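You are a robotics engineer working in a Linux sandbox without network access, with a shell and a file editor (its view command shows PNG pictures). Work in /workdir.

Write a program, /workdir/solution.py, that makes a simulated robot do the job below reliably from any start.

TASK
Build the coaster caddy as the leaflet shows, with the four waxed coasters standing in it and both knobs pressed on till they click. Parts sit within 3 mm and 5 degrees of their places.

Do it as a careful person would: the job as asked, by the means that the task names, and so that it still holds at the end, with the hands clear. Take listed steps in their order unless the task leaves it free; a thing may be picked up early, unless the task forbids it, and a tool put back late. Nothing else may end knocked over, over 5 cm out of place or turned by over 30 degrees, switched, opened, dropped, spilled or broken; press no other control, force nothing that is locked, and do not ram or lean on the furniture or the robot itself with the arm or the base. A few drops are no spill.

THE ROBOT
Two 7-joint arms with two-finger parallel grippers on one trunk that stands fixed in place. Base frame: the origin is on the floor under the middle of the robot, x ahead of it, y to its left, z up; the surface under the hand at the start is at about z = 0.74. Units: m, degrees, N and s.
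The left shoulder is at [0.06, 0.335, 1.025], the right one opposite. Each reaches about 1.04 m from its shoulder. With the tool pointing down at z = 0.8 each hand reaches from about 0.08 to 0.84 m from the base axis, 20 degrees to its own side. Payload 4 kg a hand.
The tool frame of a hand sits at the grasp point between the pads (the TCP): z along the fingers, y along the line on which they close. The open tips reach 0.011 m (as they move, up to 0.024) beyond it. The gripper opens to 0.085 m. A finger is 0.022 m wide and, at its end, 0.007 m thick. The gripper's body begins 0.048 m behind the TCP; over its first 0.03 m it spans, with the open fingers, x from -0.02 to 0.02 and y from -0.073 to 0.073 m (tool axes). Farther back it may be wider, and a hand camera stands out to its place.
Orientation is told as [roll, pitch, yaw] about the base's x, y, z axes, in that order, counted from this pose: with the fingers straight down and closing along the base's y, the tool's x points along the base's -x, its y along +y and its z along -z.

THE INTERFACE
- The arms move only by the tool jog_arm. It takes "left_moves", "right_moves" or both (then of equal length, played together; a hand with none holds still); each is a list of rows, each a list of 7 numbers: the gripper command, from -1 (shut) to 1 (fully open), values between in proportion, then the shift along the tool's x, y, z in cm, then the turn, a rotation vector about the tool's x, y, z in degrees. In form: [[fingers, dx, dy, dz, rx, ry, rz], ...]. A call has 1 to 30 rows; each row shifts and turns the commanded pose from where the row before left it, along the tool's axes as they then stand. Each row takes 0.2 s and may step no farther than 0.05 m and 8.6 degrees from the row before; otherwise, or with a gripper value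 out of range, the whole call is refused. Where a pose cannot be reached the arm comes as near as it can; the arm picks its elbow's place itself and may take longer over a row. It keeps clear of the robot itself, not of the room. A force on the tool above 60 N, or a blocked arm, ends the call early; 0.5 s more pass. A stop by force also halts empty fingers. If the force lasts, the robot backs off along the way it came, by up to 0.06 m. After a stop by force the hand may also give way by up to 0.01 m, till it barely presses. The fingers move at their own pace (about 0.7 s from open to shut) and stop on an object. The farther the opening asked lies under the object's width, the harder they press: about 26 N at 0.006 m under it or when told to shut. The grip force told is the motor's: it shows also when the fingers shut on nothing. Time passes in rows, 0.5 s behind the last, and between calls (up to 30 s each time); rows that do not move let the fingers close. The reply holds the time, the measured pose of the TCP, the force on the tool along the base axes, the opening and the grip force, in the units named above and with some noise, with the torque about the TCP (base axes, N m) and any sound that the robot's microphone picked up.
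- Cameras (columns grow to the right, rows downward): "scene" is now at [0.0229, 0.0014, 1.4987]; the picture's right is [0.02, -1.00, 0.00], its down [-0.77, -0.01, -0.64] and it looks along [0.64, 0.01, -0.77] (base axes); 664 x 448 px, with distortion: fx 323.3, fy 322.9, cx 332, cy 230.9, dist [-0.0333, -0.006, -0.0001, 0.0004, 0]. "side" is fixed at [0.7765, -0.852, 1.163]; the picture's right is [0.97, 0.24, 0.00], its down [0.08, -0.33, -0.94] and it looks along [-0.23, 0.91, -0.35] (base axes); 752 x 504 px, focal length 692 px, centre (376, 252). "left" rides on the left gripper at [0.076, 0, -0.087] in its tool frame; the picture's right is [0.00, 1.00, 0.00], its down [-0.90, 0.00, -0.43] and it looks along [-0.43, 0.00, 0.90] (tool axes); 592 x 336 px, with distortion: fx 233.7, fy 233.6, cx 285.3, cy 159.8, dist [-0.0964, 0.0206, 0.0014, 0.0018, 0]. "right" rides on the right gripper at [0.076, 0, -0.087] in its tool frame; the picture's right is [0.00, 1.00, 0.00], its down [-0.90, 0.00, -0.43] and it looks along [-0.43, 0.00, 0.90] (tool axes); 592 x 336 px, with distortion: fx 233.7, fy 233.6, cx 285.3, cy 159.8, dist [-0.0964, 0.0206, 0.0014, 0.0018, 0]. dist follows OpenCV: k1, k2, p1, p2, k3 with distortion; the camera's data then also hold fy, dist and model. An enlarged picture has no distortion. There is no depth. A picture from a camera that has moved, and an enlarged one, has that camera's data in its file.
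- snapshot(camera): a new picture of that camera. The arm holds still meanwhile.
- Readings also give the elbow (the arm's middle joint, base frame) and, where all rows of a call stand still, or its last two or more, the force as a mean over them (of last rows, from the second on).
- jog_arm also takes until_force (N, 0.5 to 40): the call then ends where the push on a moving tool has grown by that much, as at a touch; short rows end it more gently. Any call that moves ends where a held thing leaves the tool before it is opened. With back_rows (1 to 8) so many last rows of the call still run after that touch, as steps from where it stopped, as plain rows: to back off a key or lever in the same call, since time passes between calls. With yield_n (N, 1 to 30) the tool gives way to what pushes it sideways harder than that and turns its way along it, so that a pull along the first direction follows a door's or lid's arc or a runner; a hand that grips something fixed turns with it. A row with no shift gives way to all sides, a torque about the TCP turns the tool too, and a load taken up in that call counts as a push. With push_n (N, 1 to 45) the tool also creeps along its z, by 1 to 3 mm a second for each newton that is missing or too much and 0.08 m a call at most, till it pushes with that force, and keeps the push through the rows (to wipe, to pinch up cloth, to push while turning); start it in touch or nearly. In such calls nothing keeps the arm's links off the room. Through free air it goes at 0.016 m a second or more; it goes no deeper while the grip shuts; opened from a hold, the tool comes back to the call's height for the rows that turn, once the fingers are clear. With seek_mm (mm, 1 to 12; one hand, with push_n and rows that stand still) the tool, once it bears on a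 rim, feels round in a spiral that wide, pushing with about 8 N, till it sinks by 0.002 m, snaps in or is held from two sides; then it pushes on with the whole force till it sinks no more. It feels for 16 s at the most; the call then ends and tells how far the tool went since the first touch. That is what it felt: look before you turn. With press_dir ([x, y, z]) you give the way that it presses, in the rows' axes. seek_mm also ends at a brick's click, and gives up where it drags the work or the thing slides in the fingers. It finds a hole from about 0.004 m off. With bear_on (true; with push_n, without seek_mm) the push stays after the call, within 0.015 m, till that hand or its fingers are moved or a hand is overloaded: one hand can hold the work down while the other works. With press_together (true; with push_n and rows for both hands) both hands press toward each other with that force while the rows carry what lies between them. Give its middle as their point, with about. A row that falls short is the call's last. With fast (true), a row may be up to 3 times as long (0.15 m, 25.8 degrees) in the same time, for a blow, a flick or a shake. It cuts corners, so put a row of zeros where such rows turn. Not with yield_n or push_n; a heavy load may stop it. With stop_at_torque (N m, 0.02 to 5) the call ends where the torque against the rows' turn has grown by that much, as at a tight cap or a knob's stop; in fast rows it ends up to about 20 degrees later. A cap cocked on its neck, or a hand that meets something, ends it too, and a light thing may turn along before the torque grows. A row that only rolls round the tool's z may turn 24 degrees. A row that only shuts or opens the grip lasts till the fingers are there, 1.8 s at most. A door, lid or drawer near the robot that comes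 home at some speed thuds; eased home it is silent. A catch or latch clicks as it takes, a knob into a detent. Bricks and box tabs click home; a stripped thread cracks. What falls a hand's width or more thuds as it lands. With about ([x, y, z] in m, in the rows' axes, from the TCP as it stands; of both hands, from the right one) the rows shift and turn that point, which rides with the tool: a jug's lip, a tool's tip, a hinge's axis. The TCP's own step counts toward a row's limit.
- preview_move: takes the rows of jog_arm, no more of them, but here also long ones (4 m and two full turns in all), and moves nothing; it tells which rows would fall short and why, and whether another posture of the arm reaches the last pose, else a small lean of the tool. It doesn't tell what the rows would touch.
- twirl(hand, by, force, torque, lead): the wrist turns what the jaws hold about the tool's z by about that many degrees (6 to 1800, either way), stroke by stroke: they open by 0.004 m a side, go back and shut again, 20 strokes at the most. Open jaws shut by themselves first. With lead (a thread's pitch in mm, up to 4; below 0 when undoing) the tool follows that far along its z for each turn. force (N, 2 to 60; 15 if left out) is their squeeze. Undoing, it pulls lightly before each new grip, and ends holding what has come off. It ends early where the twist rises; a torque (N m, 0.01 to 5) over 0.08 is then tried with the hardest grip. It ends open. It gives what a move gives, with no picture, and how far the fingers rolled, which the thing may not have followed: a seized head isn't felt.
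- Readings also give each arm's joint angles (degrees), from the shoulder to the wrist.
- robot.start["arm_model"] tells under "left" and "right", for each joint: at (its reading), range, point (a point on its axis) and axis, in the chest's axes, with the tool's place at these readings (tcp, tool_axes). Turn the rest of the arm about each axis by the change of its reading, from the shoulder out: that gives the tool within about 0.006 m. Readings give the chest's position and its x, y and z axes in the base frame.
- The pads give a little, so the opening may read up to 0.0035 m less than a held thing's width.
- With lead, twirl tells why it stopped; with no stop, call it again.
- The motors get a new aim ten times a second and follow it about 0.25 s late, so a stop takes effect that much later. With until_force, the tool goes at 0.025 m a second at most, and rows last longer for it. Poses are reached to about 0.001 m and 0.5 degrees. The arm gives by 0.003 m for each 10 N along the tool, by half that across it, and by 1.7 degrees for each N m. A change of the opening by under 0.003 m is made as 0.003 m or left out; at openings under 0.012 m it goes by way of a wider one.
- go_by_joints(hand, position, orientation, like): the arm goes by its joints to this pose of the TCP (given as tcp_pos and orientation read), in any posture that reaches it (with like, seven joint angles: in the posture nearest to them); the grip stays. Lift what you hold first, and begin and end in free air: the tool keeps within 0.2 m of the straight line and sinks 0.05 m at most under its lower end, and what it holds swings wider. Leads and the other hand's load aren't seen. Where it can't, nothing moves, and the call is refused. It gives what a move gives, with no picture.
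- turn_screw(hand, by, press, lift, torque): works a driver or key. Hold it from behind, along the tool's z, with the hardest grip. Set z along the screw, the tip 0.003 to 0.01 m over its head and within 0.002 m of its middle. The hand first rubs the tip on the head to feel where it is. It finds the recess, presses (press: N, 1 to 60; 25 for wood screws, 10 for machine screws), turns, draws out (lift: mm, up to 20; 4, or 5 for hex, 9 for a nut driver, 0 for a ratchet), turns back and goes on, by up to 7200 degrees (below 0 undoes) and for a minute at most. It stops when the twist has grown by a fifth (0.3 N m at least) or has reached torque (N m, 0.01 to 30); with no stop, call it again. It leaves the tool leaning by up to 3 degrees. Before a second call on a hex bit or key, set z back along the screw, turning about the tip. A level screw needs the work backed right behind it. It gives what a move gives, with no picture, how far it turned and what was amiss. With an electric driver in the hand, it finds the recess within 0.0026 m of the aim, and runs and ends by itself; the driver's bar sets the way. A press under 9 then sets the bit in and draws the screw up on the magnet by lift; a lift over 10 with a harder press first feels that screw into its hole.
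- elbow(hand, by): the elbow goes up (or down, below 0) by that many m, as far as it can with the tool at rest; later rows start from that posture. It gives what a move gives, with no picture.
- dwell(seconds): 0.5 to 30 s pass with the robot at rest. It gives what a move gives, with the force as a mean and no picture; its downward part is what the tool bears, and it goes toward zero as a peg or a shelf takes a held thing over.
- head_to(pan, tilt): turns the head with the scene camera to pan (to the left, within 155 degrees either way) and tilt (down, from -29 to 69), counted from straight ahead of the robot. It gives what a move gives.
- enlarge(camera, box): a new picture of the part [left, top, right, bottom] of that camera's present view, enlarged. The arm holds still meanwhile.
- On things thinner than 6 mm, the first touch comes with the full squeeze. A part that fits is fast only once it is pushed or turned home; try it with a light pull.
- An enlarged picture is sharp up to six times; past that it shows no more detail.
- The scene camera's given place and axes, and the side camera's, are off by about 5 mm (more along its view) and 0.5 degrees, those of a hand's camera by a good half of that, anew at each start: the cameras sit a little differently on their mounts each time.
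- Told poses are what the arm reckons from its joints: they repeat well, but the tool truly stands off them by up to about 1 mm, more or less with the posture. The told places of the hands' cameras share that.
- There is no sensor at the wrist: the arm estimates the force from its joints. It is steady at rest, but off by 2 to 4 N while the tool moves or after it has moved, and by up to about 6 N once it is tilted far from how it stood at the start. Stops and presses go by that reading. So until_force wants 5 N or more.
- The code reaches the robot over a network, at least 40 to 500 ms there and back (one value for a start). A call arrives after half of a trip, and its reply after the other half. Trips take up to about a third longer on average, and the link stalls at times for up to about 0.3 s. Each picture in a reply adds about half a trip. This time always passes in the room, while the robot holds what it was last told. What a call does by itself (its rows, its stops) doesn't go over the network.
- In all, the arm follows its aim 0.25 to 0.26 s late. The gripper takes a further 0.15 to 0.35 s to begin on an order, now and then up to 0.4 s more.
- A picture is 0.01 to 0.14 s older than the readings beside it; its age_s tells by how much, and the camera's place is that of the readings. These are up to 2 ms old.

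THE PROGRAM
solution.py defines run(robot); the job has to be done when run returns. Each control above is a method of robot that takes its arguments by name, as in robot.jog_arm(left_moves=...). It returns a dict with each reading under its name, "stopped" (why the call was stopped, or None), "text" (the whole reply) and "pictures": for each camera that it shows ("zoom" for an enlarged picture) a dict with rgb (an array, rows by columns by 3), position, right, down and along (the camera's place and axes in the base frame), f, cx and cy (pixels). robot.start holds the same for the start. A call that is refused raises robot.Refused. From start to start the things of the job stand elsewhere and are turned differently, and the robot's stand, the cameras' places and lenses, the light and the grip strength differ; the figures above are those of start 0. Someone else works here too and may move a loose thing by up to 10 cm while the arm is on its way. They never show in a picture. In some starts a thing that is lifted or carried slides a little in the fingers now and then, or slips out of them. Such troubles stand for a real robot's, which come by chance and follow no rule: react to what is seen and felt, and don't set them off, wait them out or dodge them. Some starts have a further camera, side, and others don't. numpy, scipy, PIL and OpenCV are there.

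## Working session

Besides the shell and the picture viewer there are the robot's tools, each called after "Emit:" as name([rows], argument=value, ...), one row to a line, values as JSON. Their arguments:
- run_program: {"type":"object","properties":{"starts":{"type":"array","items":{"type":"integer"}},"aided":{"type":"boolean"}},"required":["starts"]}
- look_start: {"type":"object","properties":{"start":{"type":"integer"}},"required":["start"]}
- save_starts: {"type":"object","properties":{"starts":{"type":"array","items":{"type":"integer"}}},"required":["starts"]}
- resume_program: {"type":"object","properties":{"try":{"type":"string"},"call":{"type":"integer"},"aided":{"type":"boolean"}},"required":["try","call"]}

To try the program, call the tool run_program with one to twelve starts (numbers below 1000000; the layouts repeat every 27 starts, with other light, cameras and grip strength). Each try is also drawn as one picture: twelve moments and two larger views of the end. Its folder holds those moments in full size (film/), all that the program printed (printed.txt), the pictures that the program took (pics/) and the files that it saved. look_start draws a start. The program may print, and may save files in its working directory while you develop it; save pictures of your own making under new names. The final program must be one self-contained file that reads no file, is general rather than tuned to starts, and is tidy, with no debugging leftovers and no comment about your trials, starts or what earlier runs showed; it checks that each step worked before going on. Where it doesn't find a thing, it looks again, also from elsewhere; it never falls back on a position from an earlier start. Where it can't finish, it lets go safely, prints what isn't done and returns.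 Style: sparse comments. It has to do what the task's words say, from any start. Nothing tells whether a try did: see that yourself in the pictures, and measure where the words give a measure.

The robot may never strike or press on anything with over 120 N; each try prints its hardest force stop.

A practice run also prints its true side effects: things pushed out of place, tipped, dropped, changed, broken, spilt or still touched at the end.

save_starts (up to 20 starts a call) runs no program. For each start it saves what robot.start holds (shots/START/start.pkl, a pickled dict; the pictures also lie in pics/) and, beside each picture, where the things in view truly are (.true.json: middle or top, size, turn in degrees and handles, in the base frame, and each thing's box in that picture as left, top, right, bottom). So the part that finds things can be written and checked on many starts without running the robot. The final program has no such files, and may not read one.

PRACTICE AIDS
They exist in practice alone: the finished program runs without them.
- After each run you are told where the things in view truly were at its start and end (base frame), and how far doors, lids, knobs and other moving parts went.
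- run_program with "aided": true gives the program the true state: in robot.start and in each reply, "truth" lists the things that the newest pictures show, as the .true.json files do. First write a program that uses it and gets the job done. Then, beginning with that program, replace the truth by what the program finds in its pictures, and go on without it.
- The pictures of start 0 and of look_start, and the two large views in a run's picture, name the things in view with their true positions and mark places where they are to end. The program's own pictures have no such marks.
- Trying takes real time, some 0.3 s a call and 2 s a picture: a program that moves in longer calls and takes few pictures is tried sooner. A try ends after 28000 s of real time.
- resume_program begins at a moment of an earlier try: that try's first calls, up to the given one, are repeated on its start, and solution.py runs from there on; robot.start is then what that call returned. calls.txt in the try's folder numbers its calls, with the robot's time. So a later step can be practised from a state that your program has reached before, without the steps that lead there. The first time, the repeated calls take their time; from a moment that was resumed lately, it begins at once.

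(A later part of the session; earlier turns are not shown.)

```bash
cd /workdir && ls && cat mk.sh && wc -l dev/*.py
```

```text
__pycache__
dev
dev_v1
dev_v2
mk.sh
pics
runs
shots
solution.py
start0
tmp
#!/bin/sh
# ./mk.sh [final]
cd /workdir
if [ "$1" = final ]; then cat dev/p[0-9]_*.py > solution.py; else cat dev/p[0-9]_*.py dev/dbg.py > solution.py; fi
python3 -m py_compile solution.py && wc -l solution.py
    22 dev/collect.py
   124 dev/dbg.py
     1 dev/h.py
    42 dev/lib.py
    54 dev/mini.py
    13 dev/mont.py
   333 dev/p1_geom.py
   382 dev/p2_vision.py
   237 dev/p3_arm.py
   279 dev/p4_kit.py
   501 dev/p5_job.py
    46 dev/plan_test.py
    26 dev/rect.py
    16 dev/sum.py
    18 dev/view.py
  2094 total
```

```bash
cd /workdir && cat dev/p1*.py dev/p2*.py
```

```text
"""Builds the coaster caddy: end pieces, rails, coasters, handle bar, knobs.

Parts are found by fitting their edges to pictures. Lengths are in m and angles in
degrees; only the drawings of the kit and of the hand are in mm.
"""
from dataclasses import dataclass, field, replace
from functools import cached_property, lru_cache, partial
from itertools import product

import cv2
import numpy as np
from scipy import ndimage, sparse
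from scipy.spatial import ConvexHull
from scipy.spatial.transform import Rotation

MM = 1e-3
TABLE = 0.74
DOWN = np.diag([-1.0, 1.0, -1.0, 1.0])
UP = np.array([0.0, 0.0, 1.0])


class Trouble(Exception):
    """A step didn't work."""


# ---------------------------------------------------------------- poses

def pose(p=(0, 0, 0), yaw=0.0, pitch=0.0, roll=0.0):
    T = np.eye(4)
    T[:3, :3] = Rotation.from_euler("xyz", [roll, pitch, yaw], degrees=True).as_matrix()
    T[:3, 3] = p
    return T


def twist(v):
    """The pose for a shift (m) and a rotation vector (radians)."""
    T = np.eye(4)
    T[:3, :3] = Rotation.from_rotvec(v[3:]).as_matrix()
    T[:3, 3] = v[:3]
    return T


def untwist(T):
    return np.r_[T[:3, 3], Rotation.from_matrix(T[:3, :3]).as_rotvec()]


def inverse(T):
    return np.linalg.inv(T)


def apply(T, points):
    return np.asarray(points, float) @ T[:3, :3].T + T[:3, 3]


def shifted(T, by):
    T = T.copy()
    T[:3, 3] += by
    return T


def raised(T, by):
    return shifted(T, by * UP)


def turning(a, b):
    """The least turn that takes one direction to another."""
    axis = np.cross(a, b)
    return twist(np.r_[0, 0, 0, unit(axis) * np.arctan2(norm(axis), np.dot(a, b))])


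def heading(T):
    return np.degrees(np.arctan2(-T[0, 1], T[1, 1]))


def wrap(angle):
    return (angle + 180) % 360 - 180


def norm(v):
    return np.linalg.norm(v, axis=-1)


def unit(v):
    return v / np.maximum(norm(v), 1e-12)[..., None]


def gap(A, B):
    """Distance and angle between two poses."""
    v = untwist(inverse(A) @ B)
    return norm(v[:3]), np.degrees(norm(v[3:]))


# ---------------------------------------------------------------- shapes

EDGE = np.dtype([("at", float, 3), ("along", float, 3), ("n1", float, 3), ("n2", float, 3),
                 ("bevel", float), ("smooth", bool), ("share", float)])


class Solid:
    """A convex body: its planes, and points along its edges."""

    def __init__(self, planes, wire):
        self.planes, self.wire = planes, wire
        self.centre = (wire.min(0) + wire.max(0)) / 2
        self.radius = norm(wire - self.centre).max()

    @classmethod
    def around(cls, corners):
        points = np.asarray(corners, float) * MM
        hull = ConvexHull(points)
        wire = [points[hull.vertices]]
        for a, b, _, _ in hull_edges(hull):
            wire.append(np.linspace(a, b, int(norm(b - a) / 0.006) + 2)[1:-1])
        return cls(np.unique(hull.equations.round(7), axis=0), np.vstack(wire))

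    def moved(self, T):
        normals = self.planes[:, :3] @ T[:3, :3].T
        return Solid(np.c_[normals, self.planes[:, 3] - normals @ T[:3, 3]], apply(T, self.wire))

    def distance(self, points):
        return (points @ self.planes[:, :3].T + self.planes[:, 3]).max(1)

    def hides(self, points, eye):
        near = points @ self.planes[:, :3].T + self.planes[:, 3]
        far = self.planes[:, :3] @ eye + self.planes[:, 3]
        with np.errstate(divide="ignore", invalid="ignore"):
            cross = near / (near - far)
        enter = np.where(near > 0, np.where(far < 0, cross, 2.0), 0.0).max(1)
        leave = np.where((near <= 0) & (far > 0), cross, 1.0).min(1)
        return enter < leave


def hull_edges(hull):
    for i, face in enumerate(hull.simplices):
        for k, j in enumerate(hull.neighbors[i]):
            n1, n2 = hull.equations[i, :3], hull.equations[j, :3]
            if j > i and n1 @ n2 < 0.99999:
                a, b = hull.points[np.delete(face, k)]
                yield a, b, n1, n2


def edge(a, b, n1, n2, bevel=0.0, smooth=False):
    length = norm(b - a)
    count = max(1, int(length / 0.004))
    marks = np.zeros(count, EDGE)
    marks["at"] = a + np.outer((np.arange(count) + 0.5) / count, b - a)
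    marks["along"], marks["n1"], marks["n2"] = (b - a) / length, n1, n2
    marks["bevel"], marks["smooth"] = bevel * MM, smooth
    marks["share"] = min(1.0, length / 0.004) / np.sqrt(count)
    return marks


class Shape:
    """Solids, which hide and obstruct, and marks along the edges that show in pictures."""

    def __init__(self, solids=(), marks=()):
        self.solids = list(solids)
        self.marks = np.concatenate([np.zeros(0, EDGE), *marks])

    def __add__(self, other):
        return Shape(self.solids + other.solids, [self.marks, other.marks])

    def moved(self, T):
        marks = self.marks.copy()
        marks["at"] = apply(T, marks["at"])
        for name in ("along", "n1", "n2"):
            marks[name] = marks[name] @ T[:3, :3].T
        return Shape([s.moved(T) for s in self.solids], [marks])

    def points(self):
        return np.vstack([s.wire for s in self.solids])

    def distance(self, points):
        return np.min([s.distance(points) for s in self.solids], 0)

    def middle(self):
        return (self.points().min(0) + self.points().max(0)) / 2

    def apart(self, A, B):
        """The farthest that one of its points moves between two poses."""
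        return norm(apply(A, self.points()) - apply(B, self.points())).max()


def lift_outline(outline, level, axis):
    return np.insert(np.asarray(outline, float), axis, level, axis=1)


def slab(outline, lo, hi, axis=2):
    corners = np.vstack([lift_outline(outline, lo, axis), lift_outline(outline, hi, axis)])
    return Shape([Solid.around(corners)])


def rims(outline, lo, hi, axis=2, bevel=0.6, hole=False):
    """The edges of an anticlockwise outline drawn out from lo to hi, or the mouth of a hole."""
    flat = np.asarray(outline, float)
    run = unit(np.roll(flat, -1, 0) - flat)
    out = lift_outline(run[:, ::-1] * [1, -1], 0, axis) * (-1 if hole else 1)
    low, high = (lift_outline(flat, level, axis) * MM for level in (lo, hi))
    cap, marks = np.eye(3)[axis], []
    for i in range(len(flat)):
        marks.append(edge(high[i], high[(i + 1) % len(flat)], cap, out[i], bevel))
        if hole:
            continue
        marks.append(edge(low[i], low[(i + 1) % len(flat)], -cap, out[i], bevel))
        if run[i - 1, 0] * run[i, 1] > run[i - 1, 1] * run[i, 0]:
            marks.append(edge(low[i], high[i], out[i - 1], out[i], smooth=out[i - 1] @ out[i] > 0.8))
    return Shape(marks=marks)


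def prism(outline, lo, hi, axis=2, bevel=0.6):
    return slab(outline, lo, hi, axis) + rims(outline, lo, hi, axis, bevel)


def rectangle(x0, x1, y0, y1):
    return [(x0, y0), (x1, y0), (x1, y1), (x0, y1)]


def circle(radius, x=0.0, sides=16):
    turn = np.arange(sides) * 2 * np.pi / sides
    return np.c_[x + radius * np.cos(turn), radius * np.sin(turn)]


def rounded(half_x, half_y, radius):
    return [(sx * (half_x - radius) + radius * np.cos(a), sy * (half_y - radius) + radius * np.sin(a))
            for k, (sx, sy) in enumerate([(1, 1), (-1, 1), (-1, -1), (1, -1)])
            for a in np.radians(90 * k + np.array([0, 30, 60, 90]))]


def mirrored(half):
    return half + [(-x, z) for x, z in reversed(half)]


def lathe(profile):
    corners = np.vstack([lift_outline(circle(r), z, 2) for r, z in profile])
    marks = [edge(*e, smooth=True) for e in hull_edges(ConvexHull(corners * MM))]
    return Shape([Solid.around(corners)], marks)


def total(shapes):
    return sum(shapes, Shape())


def clearance(one, other, limit=0.03):
    """The least distance between two shapes, told only up to the limit."""
    if not one.solids or not other.solids:
        return limit
    centres = [np.array([s.centre for s in shape.solids]) for shape in (one, other)]
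    radii = [np.array([s.radius for s in shape.solids]) for shape in (one, other)]
    bound = norm(centres[0][:, None] - centres[1]) - radii[0][:, None] - radii[1]
    for i, j in zip(*np.nonzero(bound < limit)):
        a, b = one.solids[i], other.solids[j]
        if b.distance(a.centre[None])[0] - a.radius < limit:
            limit = min(limit, a.distance(b.wire).min(), b.distance(a.wire).min())
    return limit


# ---------------------------------------------------------------- the kit
# Each part has x along its length, y through its gripped width and z up.

def draw_base():
    pockets = [rectangle(x - 8, x + 8, -48.1, 48.1) for x in (-39, -13, 13, 39)]
    pockets += [rectangle(x - 6.4, x + 6.4, -25.4, 25.4) for x in (-66, 66)]
    return prism(rounded(86, 68, 5), -20, 0) + total(rims(p, 0, 0, bevel=1.1, hole=True) for p in pockets)


def draw_end():
    side = [(25, -13.5), (25, 0), (67, 0), (67, 36), (60.5, 36), (60.5, 24), (49.5, 24), (49.5, 36),
            (43.5, 42), (15, 112), (15, 132)]
    pieces = [rectangle(-25, 25, -13.5, 0), rectangle(-67, 67, 0, 24), rectangle(60.5, 67, 24, 36),
              rectangle(-67, -60.5, 24, 36), mirrored(side[6:9]), mirrored(side[8:10]), mirrored(side[9:])]
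    peg = lathe([(4.5, 132), (4.5, 153), (3.5, 154)])
    return total(slab(p, -6, 6, 1) for p in pieces) + rims(mirrored(side), -6, 6, 1) + peg


def draw_rail():
    side = [(59.5, 0), (59.5, 8), (72.5, 8), (72.5, 0), (84, 0), (84, 22)]
    return slab(rectangle(-84, 84, 0, 22), -5, 5, 1) + rims(mirrored(side), -5, 5, 1)


def draw_coaster():
    wood = prism(rectangle(-47.5, 47.5, 0, 95), -7.5, 4.5, 1, 0.8)
    cork = prism(rectangle(-46.5, 46.5, 1, 94), 4.5, 7.5, 1, 0.0)
    shape = wood + cork
    return Shape(shape.solids, [shape.marks[abs(shape.marks["at"][:, 1] - 0.0045) > 1e-6]])


def draw_bar():
    holes = [rims(circle(5, x, 12), 12, 12, bevel=0.8, hole=True) for x in (-66, 66)]
    return prism(rounded(82, 13, 8), 0, 12) + total(holes)


SHAPES = {"base": draw_base(), "end piece": draw_end(), "rail": draw_rail(), "coaster": draw_coaster(),
          "handle bar": draw_bar(), "knob": lathe([(10, 0), (10, 16), (8, 20), (4, 22)]),
          "rack": prism(rounded(57, 89, 5), -20, 0), "stand": prism(rounded(57, 51, 5), -20, 0),
          "leaflet": prism([(0, 0), (193, 0), (134, 265)], -210, 210, 0, 0.0)}


@lru_cache(maxsize=None)
def draw_hand(opening):
    """The gripper, its camera and the wrist in the tool frame, at an opening in whole mm."""
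    y = opening / 2
    z = np.sqrt(57 ** 2 - (y - 6.3) ** 2) - 57
    pivot = np.array([57 + opening * 0.12, -66 - opening * 0.2])
    outlines = [(11, rectangle(y, y + 6.5, z - 13.5, z + 24)),
                (7.5, [(y, z - 20), (y + 13, z - 20), (y + 13, z + 12), (y + 11, z + 17.5), (y, z + 17.5)]),
                (13.5, [(y + 1, z - 17), (y + 15, z - 16), (y + 31, z - 22), (y + 28, z - 33), (y + 1, z - 30)]),
                (19.5, [(y + 1, z - 24), (y + 13, z - 24), (19, -84), (7, -84)]),
                (17, [(y + 20, z - 30), (y + 31, z - 24), pivot + (7, 0), pivot + (0, -7), (35, -82), (33, -60)])]
    parts = [slab(np.array(o, float) * [side, 1], -half, half, 0) for side in (1, -1) for half, o in outlines]
    camera = [(65, -93), (87, -83), (98, -106), (77, -116)]
    parts += [slab(mirrored([(19, -49), (42, -80), (38, -102)]), -17, 17, 0),
              slab(circle(39, sides=8), -160, -100), slab(circle(48, sides=8), -330, -160),
              slab(rectangle(-55, -30, -14, 14), -121, -83), slab(rectangle(20, 82, -46, 46), -185, -150),
              slab(camera, -14, 14, 1), slab([(38, -120), (75, -103), (77, -112), (38, -129)], -6, 6, 1)]
    return total(parts)


def hand_shape(opening):
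    return draw_hand(int(round(opening / MM)))


def finger_shape(opening):
    return Shape(hand_shape(opening).solids[:10])


def draw_pads():
    """The edges of the fully open pads that the hand's camera sees best."""
    outline = [(-11, -26.5), (11, -26.5), (11, 8.5), (8.5, 11), (-8.5, 11), (-11, 8.5)]
    pads = total(prism(outline, lo, lo + 5.2, 1, 0.0) for lo in (43.8, -49))
    rubber = total(prism(outline, lo, lo + 1.3, 1, 0.0) for lo in (42.5, -43.8))
    x, y, z = rubber.marks["at"].T / MM
    grey, dark = pads.marks["at"][:, 0] > 10.9 * MM, (abs(y) < 42.6) & (z > -14) & (x < 8.5)
    return Shape(pads.solids + rubber.solids, [pads.marks[grey], rubber.marks[dark]])


# ---------------------------------------------------------------- pictures

BENCH = np.array([(x, y, TABLE) for x in np.arange(0.16, 1.0, 0.007) for y in np.arange(-0.66, 0.46, 0.007)])
CELL = 0.004


def camera_pose(position, right, down, along):
    T = pose(position)
    T[:3, :3] = Rotation.from_matrix(np.transpose([right, down, along])).as_matrix()
    return T


class Picture:
    def __init__(self, data, T=None, hand=Shape()):
        self.data, self.hand = data, hand
        self.T = camera_pose(data["position"], data["right"], data["down"], data["along"]) if T is None else T
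        self.focal = np.array([data["f"], data.get("fy") or data["f"]])
        self.middle = np.array([data["cx"], data["cy"]]) - 0.5
        self.lens = np.zeros(5) if data.get("dist") is None else np.asarray(data["dist"], float)
        rgb = np.asarray(data["rgb"], np.float32)
        self.size = np.array(rgb.shape[1::-1])
        r, g, b = cv2.split(np.log(cv2.GaussianBlur(rgb, (0, 0), 0.7) + 8))
        self.tones = cv2.merge([g, 2.0 * (r - g), g - b])

    @property
    def eye(self):
        return self.T[:3, 3]

    def project(self, points):
        v = (points - self.eye) @ self.T[:3, :3]
        depth = np.maximum(v[..., 2], 1e-3)
        x, y = v[..., 0] / depth, v[..., 1] / depth
        k1, k2, p1, p2, k3 = self.lens
        r = np.minimum(x * x + y * y, 2.5)
        gain = 1 + r * (k1 + r * (k2 + r * k3))
        bent = [x * gain + 2 * p1 * x * y + p2 * (r + 2 * x * x), y * gain + p1 * (r + 2 * y * y) + 2 * p2 * x * y]
        return np.stack(bent, -1) * self.focal + self.middle

    def onto(self, pixels, height):
        """Where the rays through these pixels meet a level plane."""
        bent = ((np.asarray(pixels, float) - self.middle) / self.focal).reshape(-1, 1, 2)
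        flat = cv2.undistortPoints(bent, np.eye(3), self.lens).reshape(-1, 2)
        rays = np.c_[flat, np.ones(len(flat))] @ self.T[:3, :3].T
        return self.eye + rays * ((height - self.eye[2]) / np.minimum(rays[:, 2:], -1e-3))

    def inside(self, pixels, margin=3):
        return ((pixels >= margin) & (pixels <= self.size - 1 - margin)).all(-1)

    def pixel_size(self, point):
        return (point - self.eye) @ self.T[:3, 2] / self.focal[0]

    def hidden(self, points, screens):
        hidden = np.zeros(len(points), bool)
        for solid in self.hand.solids + screens.solids:
            hidden |= solid.hides(points, self.eye)
        return hidden

    def visible(self, shape, screens):
        """The marks of a placed shape that this camera sees, moved onto their bevels."""
        m = shape.marks
        view = self.eye - m["at"]
        f1, f2 = (m["n1"] * view).sum(1), (m["n2"] * view).sum(1)
< truncated lines 398-426 >
...ach pixel."""
        gx, gy = (cv2.Sobel(self.tones, cv2.CV_32F, *d, scale=0.125) for d in ((1, 0), (0, 1)))
        xx, xy, yy = (gx * gx).sum(2), (gx * gy).sum(2), (gy * gy).sum(2)
        energy = xx + yy + 1e-9
        clear = energy / (energy + 0.035 ** 2)
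        size = 2 * int(round(blur / 2)) + 1
        disc = cv2.getStructuringElement(cv2.MORPH_ELLIPSE, (size, size))
        layers = []
        for a in np.arange(8) * np.pi / 8:
            match = (xx * np.cos(a) ** 2 + 2 * xy * np.cos(a) * np.sin(a) + yy * np.sin(a) ** 2) / energy
            layers.append(cv2.GaussianBlur(cv2.dilate((clear * match ** 4).astype(np.float32), disc), (0, 0), blur / 2))
        return np.array(layers)

    @cached_property
    def woods(self):
        """How much each pixel looks like pale wood or walnut, judged against the green bench."""
        pixels = self.project(BENCH)
        tones = sample(self.tones, pixels[None, self.inside(pixels)])[0]
        tones = tones[tones[:, 0] > np.percentile(tones[:, 0], 30)]
        bench = np.median(tones[tones[:, 1] <= np.percentile(tones[:, 1], 15)], 0)
        red, yellow = (self.tones[..., 1] - bench[1]) / 2, self.tones[..., 2] - bench[2]
        wood = ramp(red, 0.15, 0.25) * ramp(yellow, 0.0, 0.1) * ramp(red, 0.85, 0.7)
        return {"pale": wood * ramp(red - yellow, 0.22, 0.14) * ramp(yellow, 1.1, 0.9),
                "walnut": wood * ramp(red - yellow, 0.1, 0.18) * ramp(red, 0.28, 0.38)}

    def without(self, image, shape):
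        image = image.copy()
        for solid in self.hand.solids + shape.solids:
            ahead = solid.wire[self.pixel_size(solid.wire) > 2e-5]
            if len(ahead) > 2:
                cv2.fillConvexPoly(image, cv2.convexHull(self.project(ahead).clip(-3000, 3000).astype(np.int32)), 0)
        return image


def ramp(values, zero, one):
    return np.clip((values - zero) / (one - zero), 0, 1).astype(np.float32)


def sample(image, pixels):
    parts = np.array_split(pixels.astype(np.float32), len(pixels) // 30000 + 1)
    return np.concatenate([cv2.remap(image, p[..., 0], p[..., 1], cv2.INTER_LINEAR, borderMode=cv2.BORDER_REPLICATE) for p in parts])


# ---------------------------------------------------------------- fitting

def spread(x, y, z, roll, pitch, yaw):
    """Standard deviations of a pose along its own axes, from mm and degrees."""
    return np.maximum(np.r_[np.array([x, y, z]) * MM, np.radians([roll, pitch, yaw])], 1e-6)


@dataclass
class Guess:
    """A shape at a pose that a fit may change by about its spread."""
    shape: Shape
    T: np.ndarray
    spread: np.ndarray
    change: np.ndarray = field(default_factory=lambda: np.zeros(6))
    support: float = 0.0
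    match: float = 0.0
    seen: int = 0
    score: float = 0.0

    def placed(self):
        return self.shape.moved(self.T)


def measure(picture, T, placed, screens, window):
    """For each visible mark: pixels per twist of T, then its edge's offset and strength, noise, window and share."""
    marks = picture.visible(placed, screens)
    if not len(marks):
        return np.zeros((0, 11))
    at, axes = marks["at"], T[:3, :3]
    size = picture.pixel_size(at)
    width = np.maximum(window / size, 1.2)
    across, found, strength = picture.edges_near(marks, min(np.ceil(2 * np.median(width)), 40))
    best = np.arange(len(marks)), (np.sqrt(strength) * np.exp(-0.5 * (found / width[:, None]) ** 2)).argmax(1)
    here = picture.project(at)
    slopes = np.stack([((picture.project(at + d) - here) * across).sum(1) / 1e-4 for d in np.eye(3) * 1e-4], 1)
    return np.c_[slopes @ axes, np.cross(at - T[:3, 3], slopes) @ axes, found[best], strength[best],
                 np.hypot(0.25, 0.00025 / size), width, marks["share"]]


def fit(pictures, guess, screens=Shape(), reach=0.004):
    """Moves the guess till its edges lie on the pictures' edges."""
    prior = guess.spread ** -2.0
    for window in [reach * 0.55 ** k for k in range(9) if reach * 0.55 ** k > 0.001] + [0.001, 0.0008]:
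        placed = guess.placed()
        table = np.vstack([measure(picture, guess.T, placed, screens, window) for picture in pictures])
        levers, (found, strength, noise, width, share) = table[:, :6], table[:, 6:].T
        clear = strength ** 2 / (strength ** 2 + 0.03 ** 2)
        move = np.zeros(6)
        for soft in (3.0, 2.0, 1.5, 1.5):
            miss = (found - levers @ move) / (soft * np.maximum(noise, width / 3))
            weight = clear * share / noise ** 2 / (1 + miss ** 2) ** 2
            move = np.linalg.solve(levers.T @ (levers * weight[:, None]) + np.diag(prior),
                                   levers.T @ (weight * found) - prior * guess.change)
        guess.T, guess.change = guess.T @ twist(move), guess.change + move
    guess.seen = len(table)
    if guess.seen:
        guess.support = np.mean((strength > 0.02) & (abs(found) < 2.5 * noise))
        guess.match = np.average(clear * np.exp(-0.25 * (found / noise) ** 2), weights=share)
    return guess


def search(picture, shape, T, span, turn, screens=Shape(), step=0.002):
    """The shift in T's own x and y, and the turn about its z, that best lay the shape on edges."""
    layers = picture.edge_map(max(1.5, step / picture.pixel_size(T[:3, 3])))
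    grid = np.arange(-int(span / step), int(span / step) + 1) * step
    shifts = np.array([(x, y, 0.0) for x in grid for y in grid if np.hypot(x, y) <= span]) @ T[:3, :3].T
    angle = np.degrees(1.5 * step / max(norm(shape.marks["at"][:, :2]).max(), step))
    best = (0.0, T)
    for yaw in np.arange(-int(turn / angle), int(turn / angle) + 1) * angle:
        turned = T @ pose(yaw=yaw)
        marks = picture.visible(shape.moved(turned), screens)
        if len(marks) < 6:
            continue
        marks = marks[::1 + len(marks) // 160]
        across = picture.normals(marks)[2]
        layer = np.round(np.arctan2(across[:, 1], across[:, 0]) * 8 / np.pi).astype(int) % 8
        pixels = picture.project(marks["at"] + shifts[:, None]).round().astype(int)
        x, y = np.clip(pixels, 0, picture.size - 1).transpose(2, 0, 1)
        scores = (layers[layer, y, x] * picture.inside(pixels)) @ marks["share"] / marks["share"].sum()
        if scores.max() > best[0]:
            best = (scores.max(), shifted(turned, shifts[scores.argmax()]))
    return best


def probes(shape, off=0.013, level=True):
    """Points inside a shape, and a level ring or a whole shell round it."""
    corners = shape.points()
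    cloud = np.random.default_rng(0).uniform(corners.min(0) - 0.02, corners.max(0) + 0.02, (6000, 3))
    core = cloud[shape.distance(cloud) < -0.002][:60]
    if level:
        cloud[:, 2] = core[:, 2].mean()
    return core, cloud[abs(shape.distance(cloud) - off) < 0.003][:40]


def likeness(picture, image, points, places):
    pixels = picture.project(points + places[:, None])
    return (sample(image, pixels) * picture.inside(pixels, 0)).mean(1)


def detect(picture, shape, wood, rest, screens, body=None, turn=180):
    """The best fit of a shape that lies anywhere on the bench as rest shows, or None.

    The body is the part of the shape that is made of that wood. Its colour
    proposes poses, and the edges judge them.
    """
    image = picture.without(picture.woods[wood], screens)
    core, ring = probes((body or shape).moved(rest))
    places = BENCH - (0, 0, TABLE)
    pixels = picture.project(places + core.mean(0))
    near = sample(cv2.dilate(image, np.ones((9, 9))), pixels[None])[0]
    places = places[(near > 0.5) & picture.inside(pixels)]
    proposals = []
    for yaw in np.arange(0, turn, 6) if len(places) else []:
        R = pose(yaw=yaw)
        scores = likeness(picture, image, apply(R, core), places) - 0.6 * likeness(picture, image, apply(R, ring), places)
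        proposals += [(scores[i], pose(places[i], yaw)) for i in np.argsort(-scores)[:40] if scores[i] > 0.3]
    best, tried = None, []
    for _, P in sorted(proposals, key=lambda proposal: -proposal[0]):
        if len(tried) < 5 and all(d > 0.02 or 20 < a < turn - 20 for d, a in (gap(P, Q) for Q in tried)):
            tried.append(P)
            guess = refit(picture, shape, P @ rest, screens, 0.012, 8 if turn > 6 else 0)
            colour = likeness(picture, image, apply(guess.T @ inverse(rest), core), np.zeros((1, 3)))[0]
            guess.score = guess.support * colour
            if guess.seen > 8 and guess.score > (best.score if best else 0.4):
                best = guess
    return best


def refit(picture, shape, T, screens, span, turn):
    """Fits a shape that lies level, within this span and turn of T."""
    upright = pose(T[:3, 3])
    guess = Guess(shape.moved(inverse(upright) @ T), upright, spread(5, 5, 0.7, 0.2, 0.2, 2 if turn else 0))
    if span:
        guess.T = search(picture, guess.shape, upright, span, turn, screens)[1]
    fit([picture], guess, screens, 0.003)
    guess.shape, guess.T = shape, pose((*guess.T[:2, 3], T[2, 3]), heading(guess.T)) @ inverse(upright) @ T
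    return guess


def shown(picture, shape, screens):
    """The share of a placed shape that nothing hides."""
    core = probes(shape)[0]
    return np.mean(picture.inside(picture.project(core), 10) & ~picture.hidden(core, screens))


def wood_share(picture, shape, wood, screens):
    core = probes(shape)[0]
    core = core[picture.inside(picture.project(core)) & ~picture.hidden(core, screens)]
    return likeness(picture, picture.woods[wood], core, np.zeros((1, 3)))[0] if len(core) > 5 else 0.0


def follow_slide(picture, shape, P, tool_pose, screens):
    """The pose of a part that was last known at P between the pads, and may have slid down or turned there."""
    across = tool_pose[:3, 1]
    down = unit(across * across[2] - UP)
    pad = camera_pose(apply(tool_pose, (0, 0, 0.014)), np.cross(across, -down), across, -down)
    local = shape.moved(inverse(pad) @ P)
    local.marks["share"] *= np.where(abs(local.marks["along"][:, 1]) > 0.9, 2.0, 0.5)  # the ends tell the most
    turns = (0,) if len(shape.solids) == 1 and shape.solids[0].radius < 0.02 else (0, -3, 3, -6, 6, -9, 9, -13, 13)
    tries = []
    for z, pitch in product((0, -3.5, -7, -11, 3.5), turns):
        guess = Guess(local, pad @ pose((0, 0, z * MM), pitch=pitch), spread(1, 0.4, 3, 0.4, 2 * (len(turns) > 1), 0.3))
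        fit([picture], guess, screens, 0.002)
        x, _, z, _, pitch, _ = untwist(inverse(pad) @ guess.T)
        moved = local.apart(guess.T, pad) > 0.003
        doubt = 0.03 + 0.01 * (x / MM) ** 2 + 0.004 * abs(np.degrees(pitch)) + 15 * max(z, 0)
        tries.append((guess.match - moved * doubt, moved, guess))
    _, moved, best = max(tries, key=lambda tried: tried[0])
    if not moved:
        best = fit([picture], Guess(local, pad, spread(0, 0.4, 0, 0.3, 0, 0.3)), screens, 0.002)
    return best.T @ inverse(pad) @ P


def wood_volume(pictures, wood, corner, count, screens):
    """How surely each cell of a grid holds wood of this kind that isn't among the screens."""
    cells = corner + np.indices(count).reshape(3, -1).T * CELL
    masks = [cv2.morphologyEx(picture.woods[wood], cv2.MORPH_CLOSE, np.ones((7, 7))) for picture in pictures]
    read = lambda picture, image, points: likeness(picture, image, np.zeros((1, 3)), points)
    new = np.mean([read(p, p.without(mask, screens), cells) for p, mask in zip(pictures, masks)], 0)
    live = np.flatnonzero(new > 0.15)
    live = live[screens.distance(cells[live]) > -0.002]
    points, volume = cells[live], np.zeros(len(cells), np.float32)
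    votes = [np.where(p.hidden(points, screens) | ~p.inside(p.project(points)), 0.7, read(p, mask, points))
             for p, mask in zip(pictures, masks)]
    volume[live] = np.min(votes, 0) * (0.6 + 0.4 * new[live])
    return volume.reshape(count)


def propose(volume, corner, shape, rolls, pitches):
    """Different poses in which the shape best fills the volume."""
    middle = shape.middle()
    core, shell = (points - middle for points in probes(shape, 0.007, False))
    padded = np.pad(volume, 32)
    places = np.argwhere(ndimage.uniform_filter(volume, 2) > 0.4)
    places = places[np.random.default_rng(0).permutation(len(places))[:1500]]
    flat = np.ravel_multi_index((places + 32).T, padded.shape)
    strides = np.array(padded.strides) // padded.itemsize
    found = []
    for roll, pitch, yaw in product(rolls, pitches, range(0, 360, 10)) if len(places) else []:
        R = pose((0, 0, 0), yaw, pitch, roll)
        inner, outer = (padded.take(flat[:, None] + np.round(apply(R, points) / CELL).astype(int) @ strides).mean(1)
                        for points in (core, shell))
        best = (inner - 0.5 * outer).argmax()
        found.append((inner[best] - 0.5 * outer[best], shifted(R, corner + places[best] * CELL - apply(R, middle))))
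    chosen = []
    for score, T in sorted(found, key=lambda pair: -pair[0])[:600]:
        if score > 0.15 and len(chosen) < 40 and all(a > 22 or d > 0.06 for d, a in (gap(T, Q) for Q in chosen)):
            chosen.append(T)
    return chosen


def locate(pictures, shape, wood, spot, screens, rolls, pitches):
    """The best fit of a part that lies in any way near this spot, from pictures of several sides; or None."""
    corner = np.r_[spot[:2] - 0.2, TABLE + CELL / 2]
    volume = wood_volume(pictures, wood, corner, (100, 100, 52), screens)
    centre = pose(shape.middle())
    centred = shape.moved(inverse(centre))

    def tried(T, reach):
        guess = fit(pictures, Guess(centred, T, spread(8, 8, 8, 8, 8, 8)), screens, reach)
        core = (apply(guess.T, probes(centred)[0]) - corner) / CELL
        guess.score = guess.match * np.sqrt(ndimage.map_coordinates(volume, core.T, order=1).mean()) * (guess.seen > 15)
        return guess

    guesses = [tried(T @ centre, 0.008) for T in propose(volume, corner, shape, rolls, pitches)]
    flips = [pose(), pose(roll=180), pose(pitch=180), pose(yaw=180)]
    guesses += [tried(guess.T @ F, 0.004) for guess in sorted(guesses, key=lambda guess: -guess.score)[:4] for F in flips]
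    best = max(guesses, key=lambda guess: guess.score, default=None)
    if best:
        best.shape, best.T = shape, best.T @ inverse(centre)
    return best


def engraving(pictures, T, screens):
    """For the two faces of a coaster, how much of a pattern shows there; None for a hidden face."""
    grid = np.array([(x, 0, z) for x in range(-36, 37, 2) for z in range(12, 84, 2)]) * MM
    amounts = []
    for side in (-1, 1):
        face, best = apply(T, grid + (0, side * 0.0075, 0)), (0.25, None)
        for picture in pictures:
            pixels = picture.project(face)
            free = picture.inside(pixels) & ~picture.hidden(face, screens)
            view = free.mean() * unit(picture.eye - face.mean(0)) @ T[:3, 1] * side
            if view > best[0]:
                best = (view, np.ptp(np.percentile(sample(picture.tones, pixels[None, free])[0, :, 0], (10, 80))))
        amounts.append(best[1])
    return amounts
```

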